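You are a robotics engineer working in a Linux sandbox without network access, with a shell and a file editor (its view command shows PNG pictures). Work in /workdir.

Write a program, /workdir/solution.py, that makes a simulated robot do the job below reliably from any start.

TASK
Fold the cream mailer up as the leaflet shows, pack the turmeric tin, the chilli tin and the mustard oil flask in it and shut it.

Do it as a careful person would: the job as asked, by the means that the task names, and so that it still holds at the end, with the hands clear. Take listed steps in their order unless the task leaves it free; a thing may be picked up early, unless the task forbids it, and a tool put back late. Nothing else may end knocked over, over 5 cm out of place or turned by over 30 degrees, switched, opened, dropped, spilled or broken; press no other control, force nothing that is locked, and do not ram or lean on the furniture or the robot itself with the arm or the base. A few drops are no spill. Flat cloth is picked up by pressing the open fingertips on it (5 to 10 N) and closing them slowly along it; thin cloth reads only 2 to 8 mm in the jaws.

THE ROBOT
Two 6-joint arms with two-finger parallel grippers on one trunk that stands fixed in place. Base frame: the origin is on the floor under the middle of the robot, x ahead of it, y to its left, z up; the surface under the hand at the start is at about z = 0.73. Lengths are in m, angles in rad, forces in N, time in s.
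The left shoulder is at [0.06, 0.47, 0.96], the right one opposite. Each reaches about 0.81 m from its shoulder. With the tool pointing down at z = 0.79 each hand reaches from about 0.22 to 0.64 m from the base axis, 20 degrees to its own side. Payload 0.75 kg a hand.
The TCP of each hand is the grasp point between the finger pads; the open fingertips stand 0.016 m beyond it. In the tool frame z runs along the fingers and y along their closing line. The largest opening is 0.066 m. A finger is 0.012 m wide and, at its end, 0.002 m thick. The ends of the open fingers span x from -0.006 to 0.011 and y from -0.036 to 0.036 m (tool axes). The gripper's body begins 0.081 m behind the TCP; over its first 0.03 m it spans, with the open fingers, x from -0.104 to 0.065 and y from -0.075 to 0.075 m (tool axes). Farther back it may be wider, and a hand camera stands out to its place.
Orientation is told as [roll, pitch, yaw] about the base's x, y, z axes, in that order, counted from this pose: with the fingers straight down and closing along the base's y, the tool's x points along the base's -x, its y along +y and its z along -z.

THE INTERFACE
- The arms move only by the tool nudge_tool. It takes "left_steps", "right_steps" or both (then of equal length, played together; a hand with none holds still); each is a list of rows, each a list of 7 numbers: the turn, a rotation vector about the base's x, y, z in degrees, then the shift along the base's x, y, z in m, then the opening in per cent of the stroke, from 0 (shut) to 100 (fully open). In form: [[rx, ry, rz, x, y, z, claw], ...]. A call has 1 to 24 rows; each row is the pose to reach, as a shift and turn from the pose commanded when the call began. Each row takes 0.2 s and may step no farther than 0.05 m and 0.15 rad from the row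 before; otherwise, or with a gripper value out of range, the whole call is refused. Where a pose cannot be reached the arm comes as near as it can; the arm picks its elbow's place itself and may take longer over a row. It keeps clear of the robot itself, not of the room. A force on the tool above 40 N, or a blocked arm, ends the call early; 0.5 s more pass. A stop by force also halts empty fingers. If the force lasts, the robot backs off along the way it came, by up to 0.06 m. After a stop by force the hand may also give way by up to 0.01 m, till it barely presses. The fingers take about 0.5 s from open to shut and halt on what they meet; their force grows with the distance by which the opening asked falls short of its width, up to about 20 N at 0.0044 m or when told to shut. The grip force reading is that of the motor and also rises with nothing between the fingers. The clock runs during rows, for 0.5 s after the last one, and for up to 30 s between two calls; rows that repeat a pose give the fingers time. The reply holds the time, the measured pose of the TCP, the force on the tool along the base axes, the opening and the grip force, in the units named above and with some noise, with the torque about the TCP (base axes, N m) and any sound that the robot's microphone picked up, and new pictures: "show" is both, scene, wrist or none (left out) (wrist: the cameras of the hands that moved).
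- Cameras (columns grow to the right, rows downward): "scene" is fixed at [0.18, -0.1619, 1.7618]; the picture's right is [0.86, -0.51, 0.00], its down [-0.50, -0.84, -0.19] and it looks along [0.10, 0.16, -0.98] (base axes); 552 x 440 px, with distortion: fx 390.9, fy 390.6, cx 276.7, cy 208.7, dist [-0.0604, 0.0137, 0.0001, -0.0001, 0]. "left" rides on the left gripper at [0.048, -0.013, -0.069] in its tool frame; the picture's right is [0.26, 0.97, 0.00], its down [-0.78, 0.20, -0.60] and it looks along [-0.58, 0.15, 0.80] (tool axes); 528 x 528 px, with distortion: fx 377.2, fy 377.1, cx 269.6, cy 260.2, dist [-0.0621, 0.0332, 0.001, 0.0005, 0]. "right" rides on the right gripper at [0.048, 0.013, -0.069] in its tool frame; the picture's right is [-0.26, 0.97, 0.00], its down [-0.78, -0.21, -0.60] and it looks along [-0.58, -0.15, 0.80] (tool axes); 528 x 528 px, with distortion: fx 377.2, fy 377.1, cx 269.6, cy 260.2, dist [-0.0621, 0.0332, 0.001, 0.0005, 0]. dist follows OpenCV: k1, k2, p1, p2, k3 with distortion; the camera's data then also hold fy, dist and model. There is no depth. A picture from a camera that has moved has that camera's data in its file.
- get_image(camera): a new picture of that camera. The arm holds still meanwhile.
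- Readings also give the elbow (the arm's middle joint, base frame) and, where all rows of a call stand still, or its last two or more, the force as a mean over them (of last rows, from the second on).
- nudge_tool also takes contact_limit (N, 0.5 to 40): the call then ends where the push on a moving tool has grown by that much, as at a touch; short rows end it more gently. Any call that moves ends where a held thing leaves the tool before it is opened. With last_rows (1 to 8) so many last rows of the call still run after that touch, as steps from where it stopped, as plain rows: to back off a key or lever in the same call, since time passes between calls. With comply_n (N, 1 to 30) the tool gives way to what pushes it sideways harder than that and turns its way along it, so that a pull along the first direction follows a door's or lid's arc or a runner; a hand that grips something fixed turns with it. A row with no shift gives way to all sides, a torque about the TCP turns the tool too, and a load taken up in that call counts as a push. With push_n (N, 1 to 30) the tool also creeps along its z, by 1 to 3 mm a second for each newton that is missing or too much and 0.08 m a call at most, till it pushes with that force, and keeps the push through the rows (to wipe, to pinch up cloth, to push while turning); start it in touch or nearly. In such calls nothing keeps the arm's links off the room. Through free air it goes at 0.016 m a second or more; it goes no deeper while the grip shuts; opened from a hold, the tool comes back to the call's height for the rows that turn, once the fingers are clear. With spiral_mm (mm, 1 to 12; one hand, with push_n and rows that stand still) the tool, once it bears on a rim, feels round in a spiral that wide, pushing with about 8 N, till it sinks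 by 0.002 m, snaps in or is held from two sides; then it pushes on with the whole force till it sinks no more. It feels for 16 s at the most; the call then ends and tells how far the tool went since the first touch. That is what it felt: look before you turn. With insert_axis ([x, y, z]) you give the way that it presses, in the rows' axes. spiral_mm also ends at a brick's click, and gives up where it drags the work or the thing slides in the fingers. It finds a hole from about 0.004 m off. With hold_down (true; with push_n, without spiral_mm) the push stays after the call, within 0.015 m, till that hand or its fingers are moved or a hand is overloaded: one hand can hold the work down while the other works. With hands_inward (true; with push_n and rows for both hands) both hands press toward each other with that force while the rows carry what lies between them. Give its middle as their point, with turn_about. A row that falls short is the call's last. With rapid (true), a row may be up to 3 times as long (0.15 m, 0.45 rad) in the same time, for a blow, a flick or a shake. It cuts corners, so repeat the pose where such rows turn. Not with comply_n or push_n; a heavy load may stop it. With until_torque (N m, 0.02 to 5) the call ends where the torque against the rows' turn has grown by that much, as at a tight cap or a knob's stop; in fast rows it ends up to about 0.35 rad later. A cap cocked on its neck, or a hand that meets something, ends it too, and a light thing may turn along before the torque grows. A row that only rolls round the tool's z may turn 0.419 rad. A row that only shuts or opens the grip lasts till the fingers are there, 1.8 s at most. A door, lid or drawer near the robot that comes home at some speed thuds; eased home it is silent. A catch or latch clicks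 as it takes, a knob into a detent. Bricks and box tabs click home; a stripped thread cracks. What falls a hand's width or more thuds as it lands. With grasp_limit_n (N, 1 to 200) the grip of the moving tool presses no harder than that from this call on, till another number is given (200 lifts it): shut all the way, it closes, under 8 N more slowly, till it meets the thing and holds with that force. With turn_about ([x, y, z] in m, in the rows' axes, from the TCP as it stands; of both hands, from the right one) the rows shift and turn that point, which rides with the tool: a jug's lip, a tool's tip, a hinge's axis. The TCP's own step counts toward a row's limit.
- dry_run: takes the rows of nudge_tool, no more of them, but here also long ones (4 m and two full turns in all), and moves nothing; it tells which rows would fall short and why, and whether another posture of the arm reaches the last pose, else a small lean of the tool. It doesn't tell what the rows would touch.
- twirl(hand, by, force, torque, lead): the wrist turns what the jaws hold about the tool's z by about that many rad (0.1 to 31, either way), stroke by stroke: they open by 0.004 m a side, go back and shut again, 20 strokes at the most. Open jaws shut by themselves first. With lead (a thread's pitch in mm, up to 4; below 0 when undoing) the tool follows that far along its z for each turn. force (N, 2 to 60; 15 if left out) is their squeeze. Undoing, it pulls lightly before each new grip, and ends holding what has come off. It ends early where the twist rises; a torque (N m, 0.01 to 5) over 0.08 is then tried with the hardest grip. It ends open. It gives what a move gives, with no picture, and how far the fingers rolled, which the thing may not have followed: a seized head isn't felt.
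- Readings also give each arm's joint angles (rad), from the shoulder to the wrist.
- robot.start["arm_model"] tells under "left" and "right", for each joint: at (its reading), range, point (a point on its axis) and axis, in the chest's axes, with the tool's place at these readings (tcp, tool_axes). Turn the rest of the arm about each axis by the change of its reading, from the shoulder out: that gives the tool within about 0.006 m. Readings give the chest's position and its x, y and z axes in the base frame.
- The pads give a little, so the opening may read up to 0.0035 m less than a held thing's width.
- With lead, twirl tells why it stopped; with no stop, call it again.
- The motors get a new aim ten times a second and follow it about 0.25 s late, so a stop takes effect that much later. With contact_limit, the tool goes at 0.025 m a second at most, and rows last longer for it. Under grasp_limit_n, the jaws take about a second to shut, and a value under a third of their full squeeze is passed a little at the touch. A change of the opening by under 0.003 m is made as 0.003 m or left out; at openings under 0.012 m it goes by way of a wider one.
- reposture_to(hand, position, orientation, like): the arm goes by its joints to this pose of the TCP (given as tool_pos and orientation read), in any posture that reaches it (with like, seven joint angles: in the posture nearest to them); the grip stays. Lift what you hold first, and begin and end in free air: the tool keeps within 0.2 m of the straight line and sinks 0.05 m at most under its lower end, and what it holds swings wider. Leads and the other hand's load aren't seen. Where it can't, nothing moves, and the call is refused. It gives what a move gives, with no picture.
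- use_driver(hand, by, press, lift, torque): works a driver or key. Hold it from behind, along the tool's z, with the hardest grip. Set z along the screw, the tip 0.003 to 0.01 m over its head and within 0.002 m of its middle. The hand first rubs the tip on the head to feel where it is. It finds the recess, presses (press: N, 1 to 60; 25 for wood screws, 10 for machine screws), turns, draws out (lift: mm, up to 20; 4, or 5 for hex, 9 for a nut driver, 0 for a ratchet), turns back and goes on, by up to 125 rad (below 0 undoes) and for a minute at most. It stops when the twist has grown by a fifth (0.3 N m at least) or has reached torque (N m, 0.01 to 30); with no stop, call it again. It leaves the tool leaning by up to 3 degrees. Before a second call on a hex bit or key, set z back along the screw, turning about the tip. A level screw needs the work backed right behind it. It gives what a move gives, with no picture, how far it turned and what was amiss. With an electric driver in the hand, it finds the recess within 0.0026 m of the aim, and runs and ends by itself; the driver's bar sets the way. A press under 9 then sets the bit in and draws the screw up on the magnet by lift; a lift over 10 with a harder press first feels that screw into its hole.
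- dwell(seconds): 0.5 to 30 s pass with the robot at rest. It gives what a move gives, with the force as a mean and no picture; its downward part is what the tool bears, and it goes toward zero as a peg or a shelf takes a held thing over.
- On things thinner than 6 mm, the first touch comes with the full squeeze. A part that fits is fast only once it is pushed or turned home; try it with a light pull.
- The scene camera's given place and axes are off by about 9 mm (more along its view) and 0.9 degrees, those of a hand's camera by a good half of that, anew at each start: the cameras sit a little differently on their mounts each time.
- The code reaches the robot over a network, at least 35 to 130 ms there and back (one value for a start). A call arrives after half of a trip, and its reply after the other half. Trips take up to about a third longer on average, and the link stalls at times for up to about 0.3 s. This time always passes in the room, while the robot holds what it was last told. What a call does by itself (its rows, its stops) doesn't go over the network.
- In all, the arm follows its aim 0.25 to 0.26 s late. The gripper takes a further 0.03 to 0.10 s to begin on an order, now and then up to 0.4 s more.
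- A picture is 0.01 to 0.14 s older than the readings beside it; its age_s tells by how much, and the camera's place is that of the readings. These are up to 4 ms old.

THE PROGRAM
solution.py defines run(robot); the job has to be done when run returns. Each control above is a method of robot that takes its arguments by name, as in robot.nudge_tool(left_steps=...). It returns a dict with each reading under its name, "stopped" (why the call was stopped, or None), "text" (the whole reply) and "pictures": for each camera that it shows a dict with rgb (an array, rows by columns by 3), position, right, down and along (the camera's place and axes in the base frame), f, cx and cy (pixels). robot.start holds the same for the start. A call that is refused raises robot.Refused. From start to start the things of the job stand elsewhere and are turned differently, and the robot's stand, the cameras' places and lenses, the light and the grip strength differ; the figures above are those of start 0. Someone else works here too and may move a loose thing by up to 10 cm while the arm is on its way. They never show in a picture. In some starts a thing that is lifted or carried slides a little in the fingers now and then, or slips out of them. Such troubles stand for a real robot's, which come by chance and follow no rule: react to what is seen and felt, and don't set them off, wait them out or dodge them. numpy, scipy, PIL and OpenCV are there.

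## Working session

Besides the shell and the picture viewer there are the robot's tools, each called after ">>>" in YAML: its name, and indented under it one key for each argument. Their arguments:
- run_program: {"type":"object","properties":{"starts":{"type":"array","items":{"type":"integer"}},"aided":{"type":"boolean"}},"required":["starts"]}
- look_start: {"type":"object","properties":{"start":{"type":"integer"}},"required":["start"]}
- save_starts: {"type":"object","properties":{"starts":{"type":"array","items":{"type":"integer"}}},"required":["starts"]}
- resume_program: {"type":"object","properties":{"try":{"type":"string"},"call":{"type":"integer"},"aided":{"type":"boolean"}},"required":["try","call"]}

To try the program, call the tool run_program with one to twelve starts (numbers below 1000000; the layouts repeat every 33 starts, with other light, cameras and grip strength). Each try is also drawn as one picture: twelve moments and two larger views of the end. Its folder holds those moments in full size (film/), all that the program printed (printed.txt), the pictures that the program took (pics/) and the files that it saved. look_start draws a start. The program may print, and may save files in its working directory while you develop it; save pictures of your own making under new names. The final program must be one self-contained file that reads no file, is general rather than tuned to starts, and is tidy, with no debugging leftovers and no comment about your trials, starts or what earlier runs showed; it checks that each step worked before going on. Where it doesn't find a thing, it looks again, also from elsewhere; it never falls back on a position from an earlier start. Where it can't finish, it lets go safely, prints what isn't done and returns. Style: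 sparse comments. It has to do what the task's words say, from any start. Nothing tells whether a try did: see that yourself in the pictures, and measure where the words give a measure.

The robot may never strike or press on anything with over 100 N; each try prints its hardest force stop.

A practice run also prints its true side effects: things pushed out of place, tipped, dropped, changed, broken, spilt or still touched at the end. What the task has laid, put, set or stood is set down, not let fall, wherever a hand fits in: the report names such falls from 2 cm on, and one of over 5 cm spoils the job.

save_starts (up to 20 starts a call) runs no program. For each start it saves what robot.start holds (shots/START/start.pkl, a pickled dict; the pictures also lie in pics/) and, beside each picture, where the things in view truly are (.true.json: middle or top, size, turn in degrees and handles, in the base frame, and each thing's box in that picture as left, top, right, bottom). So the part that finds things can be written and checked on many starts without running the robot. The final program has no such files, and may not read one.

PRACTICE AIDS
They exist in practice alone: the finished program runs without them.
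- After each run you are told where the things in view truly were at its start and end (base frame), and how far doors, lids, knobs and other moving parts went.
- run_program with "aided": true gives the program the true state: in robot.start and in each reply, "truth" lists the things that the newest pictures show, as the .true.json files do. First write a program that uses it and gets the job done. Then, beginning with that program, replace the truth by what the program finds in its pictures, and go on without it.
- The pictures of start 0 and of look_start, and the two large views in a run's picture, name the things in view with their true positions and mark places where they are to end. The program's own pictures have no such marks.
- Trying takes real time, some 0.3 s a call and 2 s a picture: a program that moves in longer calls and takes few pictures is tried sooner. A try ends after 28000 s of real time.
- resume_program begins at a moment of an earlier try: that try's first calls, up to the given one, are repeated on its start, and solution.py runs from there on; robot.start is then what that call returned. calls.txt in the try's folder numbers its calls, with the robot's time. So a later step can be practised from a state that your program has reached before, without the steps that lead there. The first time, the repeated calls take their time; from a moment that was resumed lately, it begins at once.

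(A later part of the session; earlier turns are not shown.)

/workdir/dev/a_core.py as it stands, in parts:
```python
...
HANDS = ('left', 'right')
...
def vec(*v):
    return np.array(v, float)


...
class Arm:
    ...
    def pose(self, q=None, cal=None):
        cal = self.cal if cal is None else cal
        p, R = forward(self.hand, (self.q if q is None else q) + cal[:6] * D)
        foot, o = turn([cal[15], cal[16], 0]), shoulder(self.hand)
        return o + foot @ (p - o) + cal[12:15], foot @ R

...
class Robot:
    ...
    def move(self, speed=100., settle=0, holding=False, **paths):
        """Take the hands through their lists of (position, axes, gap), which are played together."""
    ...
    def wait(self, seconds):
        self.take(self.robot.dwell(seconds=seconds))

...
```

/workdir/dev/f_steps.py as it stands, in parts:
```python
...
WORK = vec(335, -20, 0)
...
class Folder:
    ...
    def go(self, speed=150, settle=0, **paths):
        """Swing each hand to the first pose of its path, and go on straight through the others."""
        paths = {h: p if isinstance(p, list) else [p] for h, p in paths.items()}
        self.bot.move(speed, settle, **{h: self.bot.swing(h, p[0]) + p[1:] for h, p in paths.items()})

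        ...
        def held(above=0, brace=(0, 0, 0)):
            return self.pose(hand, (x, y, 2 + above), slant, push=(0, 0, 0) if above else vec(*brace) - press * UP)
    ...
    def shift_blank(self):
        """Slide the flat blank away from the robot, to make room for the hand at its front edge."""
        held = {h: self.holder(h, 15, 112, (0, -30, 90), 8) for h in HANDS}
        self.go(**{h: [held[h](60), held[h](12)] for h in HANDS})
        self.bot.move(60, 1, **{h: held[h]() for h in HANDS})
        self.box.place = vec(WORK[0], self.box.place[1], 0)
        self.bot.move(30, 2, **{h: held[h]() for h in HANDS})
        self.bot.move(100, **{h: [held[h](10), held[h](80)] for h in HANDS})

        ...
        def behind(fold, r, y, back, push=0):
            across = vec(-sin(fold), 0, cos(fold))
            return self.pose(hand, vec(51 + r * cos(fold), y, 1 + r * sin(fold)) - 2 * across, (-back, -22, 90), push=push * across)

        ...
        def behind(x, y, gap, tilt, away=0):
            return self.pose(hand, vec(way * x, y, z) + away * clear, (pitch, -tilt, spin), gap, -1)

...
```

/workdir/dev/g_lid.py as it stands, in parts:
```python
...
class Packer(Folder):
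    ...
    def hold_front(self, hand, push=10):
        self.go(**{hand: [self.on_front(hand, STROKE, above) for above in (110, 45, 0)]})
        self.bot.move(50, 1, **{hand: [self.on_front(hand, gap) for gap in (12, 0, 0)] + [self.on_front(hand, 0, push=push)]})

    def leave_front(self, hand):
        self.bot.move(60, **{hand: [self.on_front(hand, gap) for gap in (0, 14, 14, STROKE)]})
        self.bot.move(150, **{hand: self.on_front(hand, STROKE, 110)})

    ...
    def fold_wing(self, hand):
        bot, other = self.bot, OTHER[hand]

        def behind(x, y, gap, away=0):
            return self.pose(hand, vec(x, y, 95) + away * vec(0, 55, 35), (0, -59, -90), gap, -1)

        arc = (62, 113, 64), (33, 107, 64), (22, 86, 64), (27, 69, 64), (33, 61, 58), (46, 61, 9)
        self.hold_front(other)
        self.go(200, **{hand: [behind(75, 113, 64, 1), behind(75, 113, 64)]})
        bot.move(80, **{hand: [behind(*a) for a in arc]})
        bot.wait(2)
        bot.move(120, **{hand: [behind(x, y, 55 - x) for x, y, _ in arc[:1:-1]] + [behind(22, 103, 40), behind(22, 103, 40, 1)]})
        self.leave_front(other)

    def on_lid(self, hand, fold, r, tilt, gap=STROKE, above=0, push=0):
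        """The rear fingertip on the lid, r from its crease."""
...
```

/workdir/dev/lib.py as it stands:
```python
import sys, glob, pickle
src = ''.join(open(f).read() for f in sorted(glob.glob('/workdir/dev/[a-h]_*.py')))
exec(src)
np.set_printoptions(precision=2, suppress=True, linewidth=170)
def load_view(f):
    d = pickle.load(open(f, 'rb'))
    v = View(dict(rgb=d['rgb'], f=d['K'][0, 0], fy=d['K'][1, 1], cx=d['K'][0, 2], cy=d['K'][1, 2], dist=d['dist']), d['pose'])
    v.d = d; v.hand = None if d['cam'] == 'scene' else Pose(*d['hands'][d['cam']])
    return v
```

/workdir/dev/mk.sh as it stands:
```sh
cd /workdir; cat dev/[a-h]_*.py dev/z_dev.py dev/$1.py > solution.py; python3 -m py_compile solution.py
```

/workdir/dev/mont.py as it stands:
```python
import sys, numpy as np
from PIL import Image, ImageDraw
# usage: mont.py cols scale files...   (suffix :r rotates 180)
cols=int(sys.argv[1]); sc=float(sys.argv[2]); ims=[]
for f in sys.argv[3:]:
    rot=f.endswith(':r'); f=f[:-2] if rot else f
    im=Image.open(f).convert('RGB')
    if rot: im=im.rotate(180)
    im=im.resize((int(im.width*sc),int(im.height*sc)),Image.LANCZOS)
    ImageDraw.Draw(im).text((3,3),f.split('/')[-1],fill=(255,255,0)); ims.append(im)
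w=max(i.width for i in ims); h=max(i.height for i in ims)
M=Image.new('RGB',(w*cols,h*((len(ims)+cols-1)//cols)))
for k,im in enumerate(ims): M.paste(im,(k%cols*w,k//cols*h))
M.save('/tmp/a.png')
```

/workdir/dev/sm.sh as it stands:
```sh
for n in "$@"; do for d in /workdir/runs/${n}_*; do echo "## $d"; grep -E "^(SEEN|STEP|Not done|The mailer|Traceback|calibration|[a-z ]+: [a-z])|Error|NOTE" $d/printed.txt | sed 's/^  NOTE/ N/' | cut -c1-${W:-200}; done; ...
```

>>> resume_program:
  try: "052_start0"
  call: 248
  aided: true

```text
start 0: the program ran to its end; ended at 705 s after 39 calls; force stops 0; side effects: none; picture: runs/053_start0/film.png
truly, at the start (base frame, m): cream mailer middle [0.348, -0.02, 0.743], turned -90.0 degrees; turmeric tin middle [0.337, 0.279, 0.755], turned 24.0 degrees; cream mailer inside top [0.352, -0.02, 0.744], turned -90.0 degrees; chilli tin middle [0.468, 0.283, 0.755], turned 62.0 degrees; mustard oil flask middle [0.382, -0.343, 0.752], turned 34.0 degrees; cream mailer left inner wall middle [0.348, 0.153, 0.743], turned to -0.0 degrees (shut 90.0, open 0.0); cream mailer left wall top middle [0.348, 0.125, 0.743], turned to -0.0 degrees (shut 90.0, open 0.0); cream mailer left outer wall middle [0.348, 0.097, 0.743], turned to 0.0 degrees (shut 90.0, open 0.0); cream mailer right outer wall middle [0.348, -0.137, 0.743], turned to 0.0 degrees (shut 90.0, open 0.0); cream mailer left front ear middle [0.273, 0.09, 0.743], turned to -0.0 degrees (shut 90.0, open 0.0); cream mailer right wall top middle [0.348, -0.165, 0.743], turned to -0.0 degrees (shut 90.0, open 0.0); cream mailer right front ear middle [0.273, -0.13, 0.743], turned to -0.0 degrees (shut 90.0, open 0.0); cream mailer right inner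 wall middle [0.348, -0.193, 0.743], turned to -0.0 degrees (shut 90.0, open 0.0); cream mailer right back ear middle [0.423, -0.13, 0.743], turned to 0.0 degrees (shut 90.0, open 0.0); cream mailer left back ear middle [0.423, 0.09, 0.743], turned to 0.0 degrees (shut 90.0, open 0.0); cream mailer front wall middle [0.271, -0.02, 0.743], turned to 0.0 degrees (shut 90.0, open 0.0)
truly, at the end (base frame, m): cream mailer middle [0.33, -0.02, 0.743], turned -92.0 degrees; turmeric tin middle [0.332, 0.03, 0.757], turned 27.0 degrees; cream mailer inside top [0.334, -0.02, 0.744], turned -92.0 degrees; chilli tin middle [0.331, -0.073, 0.757], turned 58.0 degrees; mustard oil flask middle [0.331, -0.021, 0.754], turned 179.0 degrees; cream mailer right lid wing middle [0.362, -0.103, 0.847], turned to 93.2 degrees (shut 90.0, open 0.0); cream mailer tuck flap middle [0.364, -0.021, 0.901], turned to 74.7 degrees (shut 90.0, open 0.0); cream mailer right wall top middle [0.327, -0.109, 0.795], turned to 89.7 degrees (shut 90.0, open 0.0); cream mailer left wall top middle [0.333, 0.069, 0.795], turned to 90.7 degrees (shut 90.0, open 0.0); cream mailer front wall middle [0.279, -0.018, 0.769], turned to 89.9 degrees (shut 90.0, open 0.0); cream mailer left front ear middle [0.304, 0.069, 0.767], turned to 89.4 degrees (shut 90.0, open 0.0); cream mailer right outer wall middle [0.327, -0.111, 0.769], turned to 89.5 degrees (shut 90.0, open 0.0); cream mailer lid middle [0.384, -0.022, 0.845], turned to -1.3 degrees (shut 90.0, open 0.0); cream mailer left inner wall middle [0.333, 0.066, 0.77], turned to 88.5 degrees (shut 90.0, open 0.0); cream mailer left lid wing middle [0.387, 0.08, 0.846], turned to 1.2 degrees (shut 90.0, open 0.0); cream mailer left outer wall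 middle [0.333, 0.071, 0.769], turned to 89.5 degrees (shut 90.0, open 0.0)
truly, parts that move: cream mailer left inner wall turns from 90 (shut) to 0 (open) degrees: -0 at the start, -0 to 106.3 on the way, 88.5 at the end; cream mailer left wall top turns from 90 (shut) to 0 (open) degrees: -0 at the start, -1.4 to 102.8 on the way, 90.7 at the end; cream mailer left outer wall turns from 90 (shut) to 0 (open) degrees: 0 at the start, -1.4 to 90.5 on the way, 89.5 at the end; cream mailer right outer wall turns from 90 (shut) to 0 (open) degrees: 0 at the start, 0 to 90.8 on the way, 89.5 at the end; cream mailer left front ear turns from 90 (shut) to 0 (open) degrees: -0 at the start, -23.6 to 163 on the way, 89.4 at the end; cream mailer right wall top turns from 90 (shut) to 0 (open) degrees: -0 at the start, -0 to 94.3 on the way, 89.7 at the end; cream mailer right front ear turns from 90 (shut) to 0 (open) degrees: -0 at the start, -23.6 to 161.7 on the way, 89.4 at the end; cream mailer right inner wall turns from 90 (shut) to 0 (open) degrees: -0 at the start, -0 to 106.4 on the way, 89.5 at the end
'ROW': 89.5, 'RWT': 89.7}
fine t692 L [-53,10,25] g1 F[-1,-1,12] R [62,113,94] g66 F[4,1,-3]  [260] box [0.33, -0.021, 0.743] -92.0 0 {'BW': 89.5, 'FW': 89.8, 'LBE': 89.4, 'LOW': 89.5, 'RBE': 89.4, 'RFE': 89.4, 'RIW': 89.5, 'RLW': 1.2, 'ROW': 89.5, 'RWT': 89.7}
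fine t693 L [-53,10,25] g1 F[-1,-2,13] R [35,109,94] g66 F[5,0,-2]  [263] box [0.33, -0.021, 0.744] -92.0 1 {'BW': 91.5, 'FW': 90.6, 'LBE': 89.5, 'LOW': 89.5, 'L': 6.7, 'RBE': 89.5, 'RFE': 89.4, 'RIW': 89.5, 'RLW': 19.6, 'ROW': 89.5, 'RWT': 89.7}
fine t694 L [-53,10,25] g1 F[-2,0,15] R [29,93,94] g65 F[4,-6,-2]  [266] box [0.33, -0.021, 0.745] -92.0 2 {'BW': 91.5, 'FW': 91.4, 'LBE': 89.5, 'LOW': 89.5, 'L': 13.2, 'RBE': 89.5, 'RFE': 89.5, 'RIW': 89.5, 'RLW': 52.0, 'ROW': 89.5, 'RWT': 89.7}
fine t695 L [-53,10,25] g1 F[-1,-2,14] R [26,70,96] g66 F[-3,-4,1]  [269] box [0.33, -0.02, 0.743] -92.0 0 {'BW': 89.8, 'FW': 89.7, 'LOW': 89.5, 'L': -1.8, 'RBE': 89.4, 'RFE': 89.4, 'RIW': 89.5, 'RLW': 125.1, 'ROW': 89.5, 'RWT': 89.7, 'TF': 74.8}
fine t696 L [-53,10,25] g1 F[-1,0,14] R [33,61,96] g58 F[-3,-2,1]  [272] box [0.33, -0.02, 0.743] -92.0 0 {'BW': 89.2, 'FW': 89.7, 'LOW': 89.5, 'L': -2.6, 'RBE': 89.4, 'RFE': 89.4, 'RIW': 89.5, 'RLW': 144.0, 'ROW': 89.5, 'RWT': 89.7, 'TF': 74.8}
fine t697 L [-53,11,25] g1 F[0,0,13] R [45,60,94] g9 F[4,1,-3]  [275] box [0.33, -0.02, 0.743] -92.0 0 {'BW': 88.8, 'FW': 89.8, 'LOW': 89.5, 'L': -2.1, 'RBE': 89.4, 'RFE': 89.4, 'RIW': 89.5, 'RLW': 165.4, 'ROW': 89.5, 'RWT': 89.7, 'TF': 74.7}
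fold_wing t700 L [-53,11,25] g1 F[-1,0,14] R [45,60,94] g9 F[3,3,-4]  [278] box [0.33, -0.02, 0.743] -92.0 0 {'BW': 88.9, 'FW': 89.8, 'LOW': 89.5, 'L': -1.9, 'RBE': 89.4, 'RFE': 89.4, 'RIW': 89.5, 'RLW': 165.2, 'ROW': 89.5, 'RWT': 89.7, 'TF': 74.7}
fine t702 L [-53,11,25] g1 F[0,-1,15] R [20,159,128] g40 F[2,1,-2]  [281] box [0.33, -0.02, 0.743] -92.0 0 {'BW': 89.2, 'FW': 89.8, 'LBE': 89.4, 'LOW': 89.5, 'L': -1.3, 'RBE': 89.4, 'RFE': 89.4, 'RIW': 89.5, 'RLW': 93.2, 'ROW': 89.5, 'RWT': 89.7}
fine t704 L [-77,10,25] g66 F[3,-6,-2] R [19,160,128] g40 F[2,0,-3]  [284] box [0.33, -0.02, 0.743] -92.0 0 {'BW': 89.2, 'FW': 89.9, 'LBE': 89.4, 'LFE': 89.4, 'LIW': 88.5, 'LOW': 89.5, 'LWT': 90.7, 'RFE': 89.4, 'RIW': 89.5, 'RLW': 93.2, 'ROW': 89.5, 'RWT': 89.7}
fine t705 L [-78,42,133] g66 F[3,-4,-1] R [19,160,128] g40 F[1,1,-2]  [287] box [0.33, -0.02, 0.743] -92.0 0 {'FW': 89.9, 'LFE': 89.4, 'LIW': 88.5, 'LWT': 90.7, 'L': -1.3, 'RBE': 89.4, 'RIW': 89.5, 'RLW': 93.2, 'ROW': 89.5, 'RWT': 89.7, 'TF': 74.7}
```

```bash
cd /workdir; python3 - <<'E'
s=open('dev/g_lid.py').read()
old=s[s.index("        def behind(x, y, gap, away=0):"):s.index("        self.leave_front(other)\n\n    def on_lid")]
new='''        def behind(x, y, gap, push=(0, 0), away=0):
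            return self.pose(hand, vec(x, y, 95) + away * vec(0, 55, 35), (0, -59, -90), gap, -1, (*push, 0))

        arc = ((62, 113, 64), (33, 112, 64, (-2, -1)), (17, 99, 64, (-1.5, -2.5)), (17, 81, 64, (0, -3)), (23, 68, 64, (0, -2)),
               (33, 61, 58), (46, 61, 9))
        self.hold_front(other)
        self.go(200, **{hand: [behind(75, 113, 64, away=1), behind(75, 113, 64)]})
        bot.move(60, **{hand: [behind(*a) for a in arc]})
        bot.wait(2)
        bot.move(120, **{hand: [behind(x, y, 55 - x) for x, y in ((33, 61), (27, 69), (22, 86))]
                         + [behind(22, 103, 40), behind(22, 103, 40, away=1)]})
'''
s=s.replace(old,new); open('dev/g_lid.py','w').write(s)
s=open('dev/f_steps.py').read()
s=s.replace('''        self.box.place = vec(WORK[0], self.box.place[1], 0)
        self.bot.move(30, 2, **{h: held[h]() for h in HANDS})
''','''        self.box.place = vec(WORK[0], self.box.place[1], 0)
        self.bot.move(30, 2, **{h: held[h](0, (7, 0, 0)) for h in HANDS})
''')
open('dev/f_steps.py','w').write(s)
E
sh dev/mk.sh full
```

```text
(no output)
```

>>> run_program:
  starts: [3,14]
  aided: true

```text
start 3: the program ran to its end; ended at 853 s after 319 calls; force stops 0; side effects: none; picture: runs/054_start3/film.png
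truly, at the start (base frame, m): cream mailer middle [0.298, -0.07, 0.743], turned -90.0 degrees; turmeric tin middle [0.313, 0.175, 0.755], turned 8.0 degrees; cream mailer inside top [0.302, -0.07, 0.744], turned -90.0 degrees; chilli tin middle [0.412, 0.12, 0.755], turned 58.0 degrees; mustard oil flask middle [0.437, -0.322, 0.752], turned -148.0 degrees; cream mailer left back ear middle [0.373, 0.04, 0.743], turned to 0.0 degrees (shut 90.0, open 0.0); cream mailer left inner wall middle [0.298, 0.103, 0.743], turned to -0.0 degrees (shut 90.0, open 0.0); cream mailer left wall top middle [0.298, 0.075, 0.743], turned to -0.0 degrees (shut 90.0, open 0.0); cream mailer left lid wing middle [0.452, 0.032, 0.743], turned to 0.0 degrees (shut 90.0, open 0.0); cream mailer left outer wall middle [0.298, 0.047, 0.743], turned to 0.0 degrees (shut 90.0, open 0.0); cream mailer left front ear middle [0.223, 0.04, 0.743], turned to -0.0 degrees (shut 90.0, open 0.0); cream mailer right back ear middle [0.373, -0.18, 0.743], turned to 0.0 degrees (shut 90.0, open 0.0); cream mailer right lid wing middle [0.452, -0.172, 0.743], turned to 0.0 degrees (shut 90.0, open 0.0); cream mailer right inner wall middle [0.298, -0.243, 0.743], turned to -0.0 degrees (shut 90.0, open 0.0); cream mailer back wall middle [0.375, -0.07, 0.743], turned to -0.0 degrees (shut 90.0, open 0.0); cream mailer right wall top middle [0.298, -0.215, 0.743], turned to -0.0 degrees (shut 90.0, open 0.0)
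truly, at the end (base frame, m): cream mailer middle [0.328, -0.019, 0.743], turned -86.0 degrees; cream mailer left wall top middle [0.321, 0.07, 0.795], turned to 89.2 degrees (shut 90.0, open 0.0); cream mailer right wall top middle [0.334, -0.107, 0.795], turned to 89.2 degrees (shut 90.0, open 0.0); cream mailer left outer wall middle [0.321, 0.072, 0.769], turned to 89.5 degrees (shut 90.0, open 0.0); cream mailer left lid wing middle [0.321, 0.063, 0.774], turned to 92.8 degrees (shut 90.0, open 0.0); cream mailer right outer wall middle [0.334, -0.109, 0.769], turned to 89.5 degrees (shut 90.0, open 0.0); cream mailer left inner wall middle [0.321, 0.067, 0.77], turned to 89.9 degrees (shut 90.0, open 0.0); cream mailer right lid wing middle [0.332, -0.1, 0.774], turned to 92.5 degrees (shut 90.0, open 0.0); cream mailer right inner wall middle [0.334, -0.104, 0.77], turned to 90.0 degrees (shut 90.0, open 0.0); cream mailer lid middle [0.327, -0.019, 0.793], turned to 90.9 degrees (shut 90.0, open 0.0); blue styling board middle [0.363, -0.07, 0.736], turned -90.0 degrees; cream mailer back wall middle [0.378, -0.015, 0.769], turned to 91.5 degrees (shut 90.0, open 0.0); cream mailer front wall middle [0.276, -0.022, 0.769], turned to 89.0 degrees (shut 90.0, open 0.0); cream mailer tuck flap middle [0.278, -0.022, 0.768], turned to 88.6 degrees (shut 90.0, open 0.0); red towel middle [0.521, 0.428, 0.755], its own corners [[0.614, 0.356, 0.731], [0.507, 0.448, 0.731], [0.471, 0.362, 0.731], [0.602, 0.472, 0.731]], 21% lying open; mailer leaflet middle [0.688, -0.034, 0.863], turned -84.0 degrees
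truly, parts that move: cream mailer left back ear turns from 90 (shut) to 0 (open) degrees: 0 at the start, -6.8 to 165.6 on the way, 89.5 at the end; cream mailer left inner wall turns from 90 (shut) to 0 (open) degrees: -0 at the start, -0 to 106.2 on the way, 89.9 at the end; cream mailer left wall top turns from 90 (shut) to 0 (open) degrees: -0 at the start, -1.4 to 102.9 on the way, 89.2 at the end; cream mailer left lid wing turns from 90 (shut) to 0 (open) degrees: 0 at the start, 0 to 164.7 on the way, 92.8 at the end; cream mailer left outer wall turns from 90 (shut) to 0 (open) degrees: 0 at the start, -1.4 to 90.5 on the way, 89.5 at the end; cream mailer left front ear turns from 90 (shut) to 0 (open) degrees: -0 at the start, -23.8 to 164.1 on the way, 89.4 at the end; cream mailer right back ear turns from 90 (shut) to 0 (open) degrees: 0 at the start, -1.1 to 166.8 on the way, 89.5 at the end; cream mailer right lid wing turns from 90 (shut) to 0 (open) degrees: 0 at the start, 0 to 164.8 on the way, 92.5 at the end
97] g66 F[-4,-2,2] [279]
fold_wing t759 L [-52,11,27] g1 F[-1,0,16] R [48,62,94] g8 F[5,1,-2] [280]
fold_wing t761 L [-52,11,27] g1 F[0,0,17] R [47,62,94] g8 F[3,1,-3] [281]
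fold_wing t763 L [-52,11,27] g1 F[-1,0,16] R [21,158,127] g40 F[3,1,-2] [282]
leave_fron t765 L [-78,10,22] g66 F[2,-4,-3] R [20,159,127] g40 F[4,2,-3] [283]
leave_fron t767 L [-78,44,132] g66 F[1,-6,-2] R [20,159,127] g40 F[3,2,-3] [284]
rest t774 L [0,170,195] g66 F[3,-2,-1] R [1,170,196] g64 F[5,1,-2] [286]
SEEN[289] t774 337,-24,1.4 (336,-20,2,tilt0) FW89 BW90 TF75/74 RLW91/93 t:3,49 c:-2,-60/-0,-54 m:6,-3/7,3
STEP fold the left wing
hold_front t784 L [1,171,196] g66 F[2,0,-2] R [-79,9,26] g64 F[-2,-3,1] [290]
hold_front t787 L [1,171,196] g66 F[2,-1,-2] R [-53,9,24] g1 F[1,6,16] [291]
fold_wing t792 L [74,113,98] g66 F[-4,2,2] R [-53,9,24] g1 F[0,5,15] [292]
fold_wing t796 L [45,62,95] g10 F[2,-2,-1] R [-53,10,24] g1 F[1,5,16] [293]
fold_wing t799 L [46,62,95] g8 F[3,-2,-4] R [-53,10,24] g1 F[0,3,16] [294]
fold_wing t801 L [21,159,128] g40 F[4,-2,-3] R [-53,10,24] g1 F[0,2,16] [295]
leave_fron t803 L [20,160,129] g40 F[3,-2,-2] R [-78,10,21] g66 F[1,1,-3] [296]
leave_fron t804 L [20,160,129] g40 F[4,-2,-3] R [-78,44,130] g66 F[0,0,-3] [297]
rest t812 L [1,171,196] g66 F[4,-1,-2] R [-2,170,196] g66 F[3,2,-2] [299]
SEEN[302] t812 335,-26,0.6 (335,-21,1,tilt0) FW89 BW89 TF73/74 LLW90/93 RLW91/92 t:6,50/5,56 c:6,-59/7,-52 m:8,-2
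STEP shut the lid
shut t827 L [60,21,132] g66 F[1,0,2] R [-26,90,52] g38 F[-4,-9,20] [304]
shut t828 L [26,23,123] g66 F[6,-5,0] R [-25,90,52] g38 F[-3,-8,20] [305]
shut t830 L [4,21,105] g66 F[4,-4,1] R [-25,90,52] g38 F[-4,-9,20] [306]
shut t832 L [3,21,105] g66 F[2,-2,0] R [-24,120,123] g38 F[3,2,-2] [307]
shut t832 L [-1,21,97] g66 F[0,2,2] R [-24,121,123] g38 F[2,2,-3] [308]
shut t836 L [-6,19,93] g34 F[1,-5,0] R [-24,121,123] g38 F[2,2,-2] [309]
shut t838 L [-12,19,83] g35 F[0,-1,4] R [-25,121,123] g38 F[2,2,-3] [310]
shut t840 L [-11,20,78] g66 F[-2,6,3] R [-25,121,123] g38 F[2,2,-2] [311]
shut t842 L [-16,22,53] g66 F[1,-1,8] R [-25,121,124] g38 F[2,1,-2] [312]
shut t844 L [-16,22,53] g66 F[4,-6,18] R [-25,122,124] g38 F[2,2,-2] [313]
shut t846 L [-17,21,142] g66 F[-1,0,-3] R [-25,122,124] g38 F[1,1,-2] [314]
rest t852 L [1,172,196] g66 F[4,-2,-1] R [0,170,196] g66 F[4,1,-1] [316]
SEEN[319] t852 327,-23,3.2 (328,-19,4,tilt0) FW89/89 BW91/92 L91/91 TF73/89 LLW90/93 RLW91/92 t:16,46/8,56 c:11,-63/9,-52 m:16,-5/12,3
The mailer is folded, packed and shut.

start 14: the program ran to its end; ended at 910 s after 295 calls; force stops 0; side effects: none; picture: runs/054_start14/film.png
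truly, at the start (base frame, m): cream mailer middle [0.398, -0.12, 0.743], turned -90.0 degrees; turmeric tin middle [0.417, 0.192, 0.755], turned 101.0 degrees; cream mailer inside top [0.402, -0.12, 0.744], turned -90.0 degrees; chilli tin middle [0.571, 0.042, 0.755], turned -20.0 degrees; mustard oil flask middle [0.432, -0.386, 0.752], turned 90.0 degrees; cream mailer left inner wall middle [0.398, 0.053, 0.743], turned to -0.0 degrees (shut 90.0, open 0.0); cream mailer left wall top middle [0.398, 0.025, 0.743], turned to -0.0 degrees (shut 90.0, open 0.0); cream mailer left front ear middle [0.323, -0.01, 0.743], turned to -0.0 degrees (shut 90.0, open 0.0); cream mailer left outer wall middle [0.398, -0.003, 0.743], turned to 0.0 degrees (shut 90.0, open 0.0); cream mailer left back ear middle [0.473, -0.01, 0.743], turned to 0.0 degrees (shut 90.0, open 0.0); cream mailer front wall middle [0.321, -0.12, 0.743], turned to 0.0 degrees (shut 90.0, open 0.0); cream mailer right front ear middle [0.323, -0.23, 0.743], turned to -0.0 degrees (shut 90.0, open 0.0); cream mailer right outer wall middle [0.398, -0.237, 0.743], turned to 0.0 degrees (shut 90.0, open 0.0); cream mailer left lid wing middle [0.552, -0.018, 0.743], turned to 0.0 degrees (shut 90.0, open 0.0); cream mailer right wall top middle [0.398, -0.265, 0.743], turned to -0.0 degrees (shut 90.0, open 0.0); cream mailer back wall middle [0.475, -0.12, 0.743], turned to -0.0 degrees (shut 90.0, open 0.0)
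truly, at the end (base frame, m): cream mailer middle [0.336, -0.184, 0.743], turned -92.0 degrees; cream mailer inside top [0.34, -0.184, 0.744], turned -92.0 degrees; chilli tin middle [0.571, 0.042, 0.755], turned -20.0 degrees; mustard oil flask middle [0.434, -0.386, 0.752], turned 88.0 degrees; cream mailer left lid wing middle [0.403, -0.085, 0.846], turned to 1.2 degrees (shut 90.0, open 0.0); cream mailer right lid wing middle [0.396, -0.288, 0.846], turned to 1.2 degrees (shut 90.0, open 0.0); cream mailer right inner wall middle [0.331, -0.337, 0.792], turned to 2.5 degrees (shut 90.0, open 0.0); cream mailer left inner wall middle [0.342, -0.015, 0.765], turned to 1.7 degrees (shut 90.0, open 0.0); cream mailer right wall top middle [0.331, -0.323, 0.768], turned to 30.5 degrees (shut 90.0, open 0.0); cream mailer left wall top middle [0.341, -0.04, 0.755], turned to 5.5 degrees (shut 90.0, open 0.0); cream mailer left front ear middle [0.305, -0.091, 0.771], turned to 81.0 degrees (shut 90.0, open 0.0); cream mailer right front ear middle [0.299, -0.271, 0.771], turned to 91.4 degrees (shut 90.0, open 0.0); cream mailer left back ear middle [0.371, -0.098, 0.77], turned to 93.5 degrees (shut 90.0, open 0.0); cream mailer tuck flap middle [0.409, -0.187, 0.916], turned to 0.0 degrees (shut 90.0, open 0.0); cream mailer right outer wall middle [0.332, -0.298, 0.755], turned to 26.4 degrees (shut 90.0, open 0.0); cream mailer right back ear middle [0.365, -0.272, 0.77], turned to 94.5 degrees (shut 90.0, open 0.0)
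truly, parts that move: cream mailer left inner wall turns from 90 (shut) to 0 (open) degrees: -0 at the start, -0 to 15.3 on the way, 1.7 at the end; cream mailer left wall top turns from 90 (shut) to 0 (open) degrees: -0 at the start, -1.3 to 19.9 on the way, 5.5 at the end; cream mailer left front ear turns from 90 (shut) to 0 (open) degrees: -0 at the start, -25.4 to 162.6 on the way, 81 at the end; cream mailer left outer wall turns from 90 (shut) to 0 (open) degrees: 0 at the start, -4.1 to 21.9 on the way, 12.9 at the end; cream mailer left back ear turns from 90 (shut) to 0 (open) degrees: 0 at the start, -8.9 to 165.2 on the way, 93.5 at the end; cream mailer front wall turns from 90 (shut) to 0 (open) degrees: 0 at the start, 0 to 148.2 on the way, 78.7 at the end; cream mailer right front ear turns from 90 (shut) to 0 (open) degrees: -0 at the start, -25.4 to 162.5 on the way, 91.4 at the end; cream mailer right outer wall turns from 90 (shut) to 0 (open) degrees: 0 at the start, -6.9 to 64.7 on the way, 26.4 at the end
96
STEP roll the right side
roll the right side: the right hand cannot reach its place
withdraw t780 L [0,171,199] g66 F[0,-1,-1] R [0,170,196] g66 F[0,1,0] [262]
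withdraw t782 L [0,171,222] g66 F[0,-1,-2] R [1,171,224] g66 F[0,0,-3] [263]
rest t783 L [1,170,199] g66 F[0,0,1] R [-1,171,197] g66 F[2,-1,2] [264]
SEEN[267] t783 332,-186,-1.9 (336,-184,-2,tilt0) FW78 BW83 LFE80/81 LBE93/94 LOW16 LWT-2/5 LIW6/2 RFE91/91 RBE94/94 ROW33/27 RWT11/30 RIW11/2 t:69,378 c:229,233 m:102,-199/109,-196
STEP roll the right side
roll the right side: the right hand cannot reach its place
withdraw t812 L [-1,171,192] g66 F[0,1,1] R [-1,171,195] g66 F[-1,0,1] [268]
withdraw t813 L [-1,170,222] g66 F[0,0,-2] R [1,172,224] g66 F[0,0,-3] [269]
rest t814 L [0,169,199] g66 F[0,1,1] R [0,170,197] g66 F[0,0,0] [270]
SEEN[273] t814 331,-187,-1.9 (336,-184,-2,tilt0) FW78 BW83 LFE80/81 LBE93/94 LOW16 LWT-1/5 LIW7/2 RFE91/91 RBE94/94 ROW33/27 RWT11/30 RIW11/2 t:69,378 c:228,234 m:103,-199/109,-196
STEP roll the right side
roll the right side: the right hand cannot reach its place
withdraw t843 L [0,171,193] g66 F[0,1,1] R [0,169,195] g66 F[0,0,0] [274]
withdraw t845 L [0,170,221] g66 F[1,-1,-4] R [-1,170,224] g66 F[1,1,-3] [275]
rest t846 L [0,170,197] g66 F[-1,1,1] R [-1,171,198] g66 F[0,1,2] [276]
SEEN[279] t846 332,-186,-1.9 (336,-184,-2,tilt0) FW78 BW83 LFE81/81 LBE93/94 LOW15 LWT-1/5 LIW8/2 RFE91/91 RBE94/94 ROW30/27 RWT4/30 RIW24/2 t:69,378 c:228,234 m:102,-199/109,-196
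STEP raise the left side
raise_side t888 L [-23,206,43] g66 F[1,0,1] R [-31,44,3] g0 F[-2,-3,24] [282]
bite t890 L [-24,205,1] g65 F[-3,7,5] R [-31,43,3] g0 F[-1,-4,22] [283]
bite t891 L [-24,197,1] g66 F[-2,6,3] R [-31,43,3] g0 F[-2,-6,24] [284]
bite t893 L [-24,117,106] g66 F[2,-5,0] R [-31,43,3] g0 F[-3,-4,23] [285]
raise_side t894 L [-24,119,46] g16 F[-1,0,1] R [-31,43,3] g0 F[-2,-3,22] [286]
raise_side t896 L [-24,116,43] g5 F[2,-6,-2] R [-31,43,3] g0 F[-3,-2,21] [287]
raise_side t897 L [-25,144,5] g5 F[0,-2,2] R [-31,43,3] g0 F[-3,-2,20] [288]
raise_side t899 L [-26,159,107] g40 F[0,-1,-3] R [-31,43,3] g0 F[-3,-2,18] [289]
raise_side t901 L [-25,190,148] g66 F[2,-6,-1] R [-29,41,113] g0 F[0,1,-2] [290]
rest t910 L [1,170,195] g66 F[3,-3,-3] R [-2,170,197] g66 F[-1,1,1] [292]
SEEN[295] t910 331,-187,-1.9 (336,-184,-2,tilt0) FW78 BW83 LFE80/81 LBE93/94 LOW15 LWT3/6 RFE91/91 RBE94/94 ROW29/26 RWT5/30 RIW25/2 t:69,379 c:228,234 m:101,-199/109,-196
STEP roll the right side
Not done: could not roll the right side.
```

```bash
cd /workdir; W=150 sh dev/sm.sh 054 | grep -v "^ N" | cut -c1-150| head -75
```

```text
## /workdir/runs/054_start14
calibration [ 393.31 -122.39   -0.01] [1.3 1.4 1.  0.9 1.5 1.2 1.2 1.1 0.9 0.9 0.7 1.4 0.6 0.7]
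SEEN[37] t53 393,-122,0.0 (398,-120,0,tilt0) t:-/24,314 c:174,162 m:34,-267
STEP find the turmeric tin
SEEN[44] t66 394,-122,0.0 (398,-120,0,tilt0) t:18,312/24,314 c:174,162 m:34,-266
STEP fold the front wall
SEEN[59] t99 389,-117,0.3 (394,-115,0,tilt0) FW88/88 LFE-3/-10 RFE-3/-10 t:23,306/29,309 c:178,156 m:38,-272
STEP fold the back wall
SEEN[78] t152 331,-113,0.0 (336,-110,0,tilt0) FW48 BW83 LFE0/-10 RFE-0/-10 t:80,302/86,305 c:236,152 m:92,-276/101,-273
STEP fold the front wall
SEEN[96] t205 272,-140,4.3 (292,-136,4,tilt47) FW26/72 L88 LFE0/-10 LOW4/0 RFE-1/-10 ROW4/0 t:165,318 c:308,156 m:136,-260
STEP fold the front wall
fold the front wall: a move ended early: right hand out of reach, approached as far as the arm can: row 13 (row 13: the arm would meet the robot's bod
SEEN[109] t231 352,-188,3.9 (356,-185,4,tilt0) FW88 L88 LFE-3/-10 RFE-3/-9 RBE3/1 t:87,372 c:230,212 m:62,-205
STEP fold the back wall
fold the back wall: the left hand cannot reach its place
SEEN[118] t248 336,-189,-0.1 (341,-186,0,tilt0) FW85 BW37 LFE-5/-10 RFE-4/-9 t:76,378 c:231,229 m:94,-200
STEP fold the back wall
SEEN[130] t289 335,-189,-0.4 (340,-186,0,tilt0) FW88 BW84 LFE-9/-10 RFE-3/-9 t:75,379 c:231,230 m:95,-199
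STEP fold the right ears
SEEN[145] t335 334,-187,-0.0 (339,-184,0,tilt0) FW83 BW85 LFE-10/-10 RFE91/92 RBE94/95 t:79,376 c:233,226 m:95,-202
STEP fold the left ears
SEEN[161] t385 335,-187,-0.5 (340,-184,-1,tilt0) FW76 BW85 LFE90/91 LBE93/94 RFE91/92 RBE95/95 t:74,377 c:230,228 m:96,-201
STEP raise the left side
SEEN[181] t435 335,-188,-0.4 (340,-185,0,tilt0) FW76 BW84 LFE90/91 LBE93/94 LOW10/11 LWT4/3 RFE91/92 RBE94/95 t:75,378 c:230,229 m:96,-200
STEP raise the left side
SEEN[197] t492 335,-188,-0.4 (340,-185,0,tilt0) FW76 BW84 LFE90/91 LBE93/94 LOW16/13 LWT1/5 RFE91/92 RBE94/95 t:75,378 c:231,229 m:96,-200
STEP raise the right side
SEEN[217] t556 332,-186,-1.8 (337,-183,-2,tilt0) FW78 BW84 LFE88/80 LBE93/94 LOW15 LWT2/5 RFE91/91 RBE94/94 ROW31/27 RWT15/31 RIW11/3 t:68,377 c:228,2
STEP roll the right side
roll the right side: the right hand cannot reach its place
SEEN[223] t588 332,-186,-1.9 (337,-183,-2,tilt0) FW77 BW84 LFE85/80 LBE93/94 LOW14 LWT3/5 LIW3/2 RFE91/91 RBE94/94 ROW31/27 RWT15/31 RIW11/3 t:68,377 
STEP raise the left side
SEEN[239] t653 332,-186,-1.9 (337,-184,-2,tilt0) FW78 BW84 LFE80/80 LBE93/94 LOW16 LWT9/5 LIW-7/2 RFE91/91 RBE94/94 ROW29/27 RWT17/30 RIW13/3 t:68,378
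STEP roll the right side
roll the right side: the right hand cannot reach its place
SEEN[245] t687 332,-186,-1.9 (337,-184,-2,tilt0) FW78 BW84 LFE80/80 LBE93/94 LOW15 LWT10/5 LIW-6/2 RFE91/91 RBE94/94 ROW31/27 RWT15/30 RIW11/3 t:68,37
STEP raise the left side
SEEN[261] t751 332,-187,-1.9 (336,-184,-2,tilt0) FW78 BW83 LFE80/81 LBE93/94 LOW17 LWT-3/5 LIW5/2 RFE91/91 RBE94/94 ROW29/27 RWT17/30 RIW13/2 t:69,379
STEP roll the right side
roll the right side: the right hand cannot reach its place
SEEN[267] t783 332,-186,-1.9 (336,-184,-2,tilt0) FW78 BW83 LFE80/81 LBE93/94 LOW16 LWT-2/5 LIW6/2 RFE91/91 RBE94/94 ROW33/27 RWT11/30 RIW11/2 t:69,378
STEP roll the right side
roll the right side: the right hand cannot reach its place
SEEN[273] t814 331,-187,-1.9 (336,-184,-2,tilt0) FW78 BW83 LFE80/81 LBE93/94 LOW16 LWT-1/5 LIW7/2 RFE91/91 RBE94/94 ROW33/27 RWT11/30 RIW11/2 t:69,378
STEP roll the right side
roll the right side: the right hand cannot reach its place
SEEN[279] t846 332,-186,-1.9 (336,-184,-2,tilt0) FW78 BW83 LFE81/81 LBE93/94 LOW15 LWT-1/5 LIW8/2 RFE91/91 RBE94/94 ROW30/27 RWT4/30 RIW24/2 t:69,378 
STEP raise the left side
SEEN[295] t910 331,-187,-1.9 (336,-184,-2,tilt0) FW78 BW83 LFE80/81 LBE93/94 LOW15 LWT3/6 RFE91/91 RBE94/94 ROW29/26 RWT5/30 RIW25/2 t:69,379 c:228,23
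STEP roll the right side
Not done: could not roll the right side.
## /workdir/runs/054_start3
calibration [297.  -73.8  -0.8] [0.9 0.9 1.1 0.9 2.2 1.3 1.3 0.8 0.7 1.3 1.2 1.9 0.8 1.2]
SEEN[37] t55 297,-74,-0.8 (298,-70,0,tilt0) t:15,245 c:114,190/112,196 m:139,-252/143,-246
STEP set the chilli tin aside
SEEN[55] t92 297,-74,-0.8 (298,-70,0,tilt0) t:15,245 c:133,280/128,286 m:139,-252/143,-246
STEP shift the blank
SEEN[63] t104 336,-73,-0.7 (337,-68,0,tilt0) t:-23,243 c:94,279/89,284 m:100,-253/104,-248
STEP fold the front wall
SEEN[78] t139 335,-71,-0.6 (335,-66,0,tilt0) FW87/88 LFE-3/-9 RFE-3/-9 t:-21,241 c:94,277 m:101,-256/105,-250
STEP fold the back wall
SEEN[96] t190 331,-68,-1.6 (332,-63,-1,tilt0) FW87 BW83 LFE-3/-9 RFE-3/-9 t:-22,237 c:93,275 m:109,-257/112,-251
STEP fold the right ears
SEEN[111] t236 331,-67,-1.4 (332,-63,-1,tilt0) FW85 BW83 LFE-3/-9 RFE89/90 RBE95/95 t:-21,237 c:93,274 m:108,-258/112,-252
STEP fold the left ears
SEEN[126] t280 330,-68,-1.7 (331,-64,-1,tilt0) FW84 BW84 LFE91/92 LBE94/94 RFE89/90 RBE95/95 t:-21,237/-24,242 c:92,276 m:111,-257/114,-251
STEP raise the left side
SEEN[146] t332 329,-69,-1.6 (329,-65,-1,tilt0) FW84 BW84 LFE91/92 LBE94/94 LOW31/28 LWT19/31 LIW11/4 RFE89/90 RBE95/95 t:-19,239/-23,245 c:94,277 m:11
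STEP raise the right side
SEEN[166] t400 327,-67,-1.6 (328,-62,-1,tilt0) FW84 BW84 LFE91/92 LBE94/94 LOW30/28 LWT21/31 LIW13/4 RFE89/90 RBE94 ROW26 RWT31/37 RIW6/3 t:-18,237/-2
STEP roll the right side
SEEN[184] t467 326,-64,-0.8 (327,-60,0,tilt0) FW87 BW88 LFE92/92 LBE94/94 LOW29/28 LWT21/31 LIW12/4 t:-13,234 c:101,270 m:110,-262/115,-257
STEP roll the left side
SEEN[200] t530 323,-66,-2.3 (323,-62,-2,tilt0) FW89 BW90 t:-17,237 c:97,275 m:121,-257/125,-251
```

```bash
cd /workdir; grep -v "^rest" runs/054_start14/printed.txt | sed -n '/STEP fold the front/,/SEEN.109/p' | cut -c1-130 | sed 's/^\(.\{5\}\)[a-z_]*/\1/'; grep -v "^rest" runs/054_start14/printed.txt | sed -n '/SEEN.161/,/SEEN.181/p' | cut -c1-130 | sed 's/^\(.\{5\}\)[a-z_]*/\1/'; python3 dev/mont.py 3 0.9 runs/054_start14/pics/078*scene.png runs/054_start14/pics/077*.png runs/054_start14/pics/076*.png; ls runs/054_start14/pics | sed -n 20,32p
```

```text
STEP  the front wall
fold_ t71 L [26,29,17] g0 F[-4,6,2] R [-111,20,45] g66 F[-2,-3,1] [45]
bite 72 L [26,32,6] g0 F[3,-3,30] R [-112,21,0] g66 F[0,0,8] [46]
bite 74 L [26,32,5] g0 F[13,-8,27] R [-102,21,0] g66 F[-16,-7,6] [47]
bite 75 L [26,32,5] g0 F[14,-7,26] R [-93,21,29] g66 F[-12,-1,1] [48]
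let_g t77 L [26,32,6] g0 F[2,-2,26] R [-113,18,11] g66 F[2,0,2] [49]
bite 78 L [26,32,6] g0 F[1,0,24] R [-110,20,0] g66 F[-4,-4,9] [50]
bite 79 L [26,32,6] g0 F[10,-3,26] R [-100,21,0] g66 F[-11,-5,7] [51]
bite 81 L [26,32,6] g0 F[4,-5,27] R [-63,20,44] g66 F[-5,-4,0] [52]
fold_ t83 L [26,32,6] g0 F[5,-3,27] R [-16,41,26] g31 F[-8,-4,8] [53]
fold_ t94 L [26,32,5] g0 F[4,0,28] R [-14,41,24] g31 F[-4,-1,5] [54]
fold_ t96 L [22,33,35] g0 F[0,1,-2] R [-67,42,84] g30 F[1,0,-3] [55]
SEEN[59] t99 389,-117,0.3 (394,-115,0,tilt0) FW88/88 LFE-3/-10 RFE-3/-10 t:23,306/29,309 c:178,156 m:38,-272
STEP  the back wall
creas t107 L [6,167,195] g66 F[2,-3,-2] R [-52,48,33] g30 F[-2,-2,2] [60]
creas t108 L [6,167,196] g66 F[3,-2,-3] R [-51,47,32] g1 F[-2,-2,2] [61]
creas t110 L [60,167,196] g66 F[2,-2,-2] R [-49,49,31] g1 F[4,2,-2] [62]
creas t113 L [86,81,5] g0 F[-2,4,19] R [-50,49,31] g1 F[3,2,-4] [63]
creas t116 L [86,81,5] g0 F[-4,3,17] R [23,49,104] g1 F[-4,0,0] [64]
creas t120 L [86,81,5] g0 F[-2,4,18] R [25,49,104] g1 F[-4,-1,0] [65]
creas t124 L [-13,155,5] g0 F[-1,1,23] R [-51,48,31] g1 F[1,-1,3] [66]
creas t126 L [-13,155,5] g0 F[-1,2,25] R [-55,107,90] g30 F[3,2,-3] [67]
fold_ t129 L [-12,155,5] g0 F[-2,0,27] R [186,93,21] g0 F[-6,-1,1] [68]
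fold_ t132 L [-13,155,5] g0 F[-1,1,26] R [68,97,119] g0 F[6,1,-1] [69]
fold_ t134 L [-13,155,5] g0 F[-1,1,26] R [21,-46,38] g0 F[1,1,3] [70]
fold_ t135 L [-13,155,5] g0 F[-1,1,25] R [18,-45,30] g0 F[4,1,4] [71]
fold_ t146 L [-13,155,5] g0 F[-1,2,26] R [16,-45,30] g0 F[2,1,2] [72]
fold_ t148 L [-13,155,5] g0 F[0,1,26] R [78,39,213] g0 F[0,-1,-2] [73]
fold_ t150 L [-13,155,58] g0 F[0,0,-2] R [30,140,225] g0 F[4,2,1] [74]
SEEN[78] t152 331,-113,0.0 (336,-110,0,tilt0) FW48 BW83 LFE0/-10 RFE-0/-10 t:80,302/86,305 c:236,152 m:92,-276/101,-273
STEP  the front wall
fold_ t167 L [25,29,17] g0 F[-2,5,2] R [-110,20,48] g66 F[-2,-3,0] [79]
bite 169 L [24,32,5] g0 F[0,0,31] R [-111,19,7] g66 F[-5,-5,20] [80]
bite 170 L [25,32,5] g0 F[8,-1,27] R [-110,19,7] g66 F[-25,-12,25] [81]
bite 172 L [25,32,6] g0 F[-1,2,27] R [-60,19,46] g66 F[-2,-2,1] [82]
fold_ t174 L [28,34,6] g0 F[8,-2,32] R [-28,36,34] g36 F[-21,-12,24] [83]
fold_ t185 L [31,36,6] g0 F[8,1,30] R [-23,33,34] g36 F[-14,-3,20] [84]
  NOTE 85 nudge_tool ['stopped in row 5 (right hand): the held thing left the tool; the commanded pose is now the measured one']
fold_ t188 L [22,32,36] g0 F[3,-5,-3] R [-66,42,84] g28 F[-1,-1,-3] [86]
SEEN[96] t205 272,-140,4.3 (292,-136,4,tilt47) FW26/72 L88 LFE0/-10 LOW4/0 RFE-1/-10 ROW4/0 t:165,318 c:308,156 m:136,-260
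STEP  the front wall
  NOTE 97 nudge_tool ["right hand out of reach, approached as far as the arm can: row 13 (row 13: the arm would meet the robot's b
fold_ t215 L [27,26,52] g1 F[-3,8,10] R [-98,48,76] g66 F[0,-3,2] [97]
fold  front wall: a move ended early: right hand out of reach, approached as far as the arm can: row 13 (row 13: the arm would 
withd t216 L [25,27,43] g13 F[-1,3,1] R [-65,48,71] g66 F[0,-3,0] [98]
withd t220 L [25,32,138] g26 F[0,0,-2] R [-65,47,178] g66 F[-1,0,-3] [99]
SEEN[109] t231 352,-188,3.9 (356,-185,4,tilt0) FW88 L88 LFE-3/-10 RFE-3/-9 RBE3/1 t:87,372 c:230,212 m:62,-205
SEEN[161] t385 335,-187,-0.5 (340,-184,-1,tilt0) FW76 BW85 LFE90/91 LBE93/94 RFE91/92 RBE95/95 t:74,377 c:230,228 m:96,-201
STEP  the left side
raise t409 L [-23,206,42] g66 F[1,-1,2] R [-31,42,3] g0 F[-5,-2,24] [164]
bite 410 L [-24,207,1] g66 F[-3,8,7] R [-31,42,3] g0 F[-3,-3,21] [165]
bite 411 L [-24,197,1] g66 F[-4,14,4] R [-31,42,3] g0 F[-5,-9,21] [166]
bite 413 L [-24,185,41] g66 F[0,4,-1] R [-31,42,3] g0 F[-5,-8,21] [167]
let_g t414 L [-23,206,19] g66 F[0,-2,1] R [-31,43,3] g0 F[-3,-1,21] [168]
bite 415 L [-24,203,1] g66 F[-3,6,6] R [-31,43,3] g0 F[-3,0,18] [169]
bite 416 L [-24,197,1] g66 F[-4,11,5] R [-31,42,3] g0 F[-4,-1,18] [170]
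bite 418 L [-26,116,114] g66 F[-2,5,-1] R [-31,43,3] g0 F[-3,-1,18] [171]
raise t420 L [-25,117,47] g16 F[0,-1,1] R [-31,42,3] g0 F[-3,-1,19] [172]
raise t421 L [-23,115,43] g5 F[3,-6,-2] R [-31,42,3] g0 F[-2,0,19] [173]
raise t423 L [-25,145,3] g5 F[1,-3,3] R [-31,42,3] g0 F[-1,-1,18] [174]
raise t425 L [-24,161,107] g40 F[0,0,-2] R [-31,42,3] g0 F[-2,-2,19] [175]
raise t426 L [-25,191,148] g66 F[2,-8,0] R [-29,41,109] g0 F[0,0,-2] [176]
SEEN[181] t435 335,-188,-0.4 (340,-185,0,tilt0) FW76 BW84 LFE90/91 LBE93/94 LOW10/11 LWT4/3 RFE91/92 RBE94/95 t:75,378 c:230,229 m
018_left.png
020_left.json
020_left.png
024_right.json
024_right.png
027_right.json
027_right.png
029_right.json
029_right.png
032_right.json
032_right.png
034_right.json
034_right.pngTraceback (most recent call last):
  File "/workdir/dev/mont.py", line 7, in <module>
    im=Image.open(f).convert('RGB')
       ~~~~~~~~~~^^^
    fp = builtins.open(filename, "rb")
FileNotFoundError: [Errno 2] No such file or directory: 'runs/054_start14/pics/078*scene.png'
```

```bash
cd /workdir; cat /tmp/v3.py | head -40; cat dev/sets.py; ls runs/054_start14/views | tr '\n' ' ' | cut -c1-900
```

```text
for f in ('lib','sets'): exec(open(f'/workdir/dev/{f}.py').read())
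import time
def sights_of(fs):
    S=[Sight(load_view(f)) for f in fs]
    for s in S: s.pose=s.view.pose; s.spread=(1.2,1.2,1.) if s.view.d['cam']!='scene' else (1.,1.,1.)
    return S
def overlay(S,box):
    ims=[]
    for s in S:
        sc=2 if s.view.d['cam']!='scene' else 4
        im=cv2.resize(s.view.rgb,None,fx=sc,fy=sc,interpolation=cv2.INTER_CUBIC); k,uv,step,way=s.trace(Shape(box))
        for p in uv: cv2.circle(im,tuple(np.round(((p+.5)*sc-.5)*16).astype(int)),20,(255,0,0),-1,cv2.LINE_AA,4)
        ims.append(im[:760,:800] if s.view.d['cam']=='left' else im[:760,256:] if sc==2 else im[500:1260,750:1550])
    return np.hstack(ims)
def truth_box(p,fo):
    b=Box(p); b.folds.update(fo)
    for h in HANDS:
        if b.folds[h+' outer']>85:
            for e in (' front ear',' back ear',' inner'):
                if h+e not in fo: b.folds[h+e]=89
    return b
if __name__=='__main__':
  for n,fs,p,fo in triples():
    t0=time.time(); S=sights_of(fs); t1=time.time(); b=truth_box(p,fo); T=dict(b.folds)
    sc=[s.score(Shape(b),1.5) for s in S]; t2=time.time()
    refine(S,b,{k:3 for k in HINGES},(5,4,3,2,2)); t3=time.time()
    print(n,(b.place-p).round(1),brief({k:b.folds[k]-T[k] for k in T}),[(s.view.pose[0]-s.pose[0]).round(1).tolist() for s in S], f'{t1-t0:.2f} {t2-t1:.3f} {t3-t2:.2f}')
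    if n in ('043/157','050/348'): cv2.imwrite(f'/tmp/o{n[:3]}.png',overlay(S,b)[...,::-1])
  cv2.imwrite('/tmp/a.png',cv2.resize(np.vstack([cv2.imread(f'/tmp/o{n}.png') for n in ('043','050')]),None,fx=.75,fy=.75,interpolation=cv2.INTER_AREA))
# logged triples with their truth (exec after lib.py)
import os
LONG={'front wall':'front','back wall':'back','lid':'lid','tuck flap':'tuck'}
for _h in HANDS:
    for _a,_b in {'front ear':'front ear','back ear':'back ear','outer wall':'outer','wall top':'top','inner wall':'inner','lid wing':'wing'}.items(): LONG[f'{_h} {_a}']=f'{_h} {_b}'
def triples(pattern='0[2-9]*'):
    for r in sorted(glob.glob('/workdir/runs/'+pattern)):
        fs=sorted(glob.glob(r+'/views/*.pkl'),key=lambda f:int(os.path.basename(f).split('_')[0])); known={}
        for i,f in enumerate(fs):
            for k,t in pickle.load(open(f,'rb'))['truth'].items(): known[k]=t
            if i>=2 and [g.split('_')[-1][:-4] for g in fs[i-2:i+1]]==['left','right','scene'] and 'cream mailer' in known:
                t=known['cream mailer']
                yield os.path.basename(r)[:3]+'/'+os.path.basename(f).split('_')[0], fs[i-2:i+1], vec(1000*t['centre'][0],1000*t['centre'][1],(t['yaw']+180)%180-90), {LONG[k]:v['now'] for k,v in known.items() if k in LONG and 'now' in v}
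def brief(folds): return ' '.join(''.join(w[0] for w in k.split()).upper()+f'{v:.0f}' for k,v in folds.items() if abs(v)>1.5)
003_scene.pkl 005_left.pkl 007_left.pkl 009_left.pkl 011_left.pkl 013_left.pkl 015_left.pkl 017_left.pkl 020_right.pkl 022_right.pkl 024_right.pkl 026_right.pkl 028_right.pkl 030_right.pkl 032_right.pkl 035_left.pkl 036_right.pkl 037_scene.pkl 039_scene.pkl 040_left.pkl 042_left.pkl 043_right.pkl 044_scene.pkl 057_left.pkl 058_right.pkl 059_scene.pkl 076_left.pkl 077_right.pkl 078_scene.pkl 090_left.pkl 091_right.pkl 092_scene.pkl 094_left.pkl 095_right.pkl 096_scene.pkl 103_left.pkl 104_right.pkl 105_scene.pkl 107_left.pkl 108_right.pkl 109_scene.pkl 116_left.pkl 117_right.pkl 118_scene.pkl 128_left.pkl 129_right.pkl 130_scene.pkl 143_left.pkl 144_right.pkl 145_scene.pkl 159_left.pkl 160_right.pkl 161_scene.pkl 179_left.pkl 180_right.pkl 181_scene.pkl 195_left.pkl 196_right.pkl 197_scene.pkl 215_left.pkl 216_right.pkl 217_scene.pkl 221_left.pkl 222_right.pkl 223_scene.pkl 237_left.pkl 2
```

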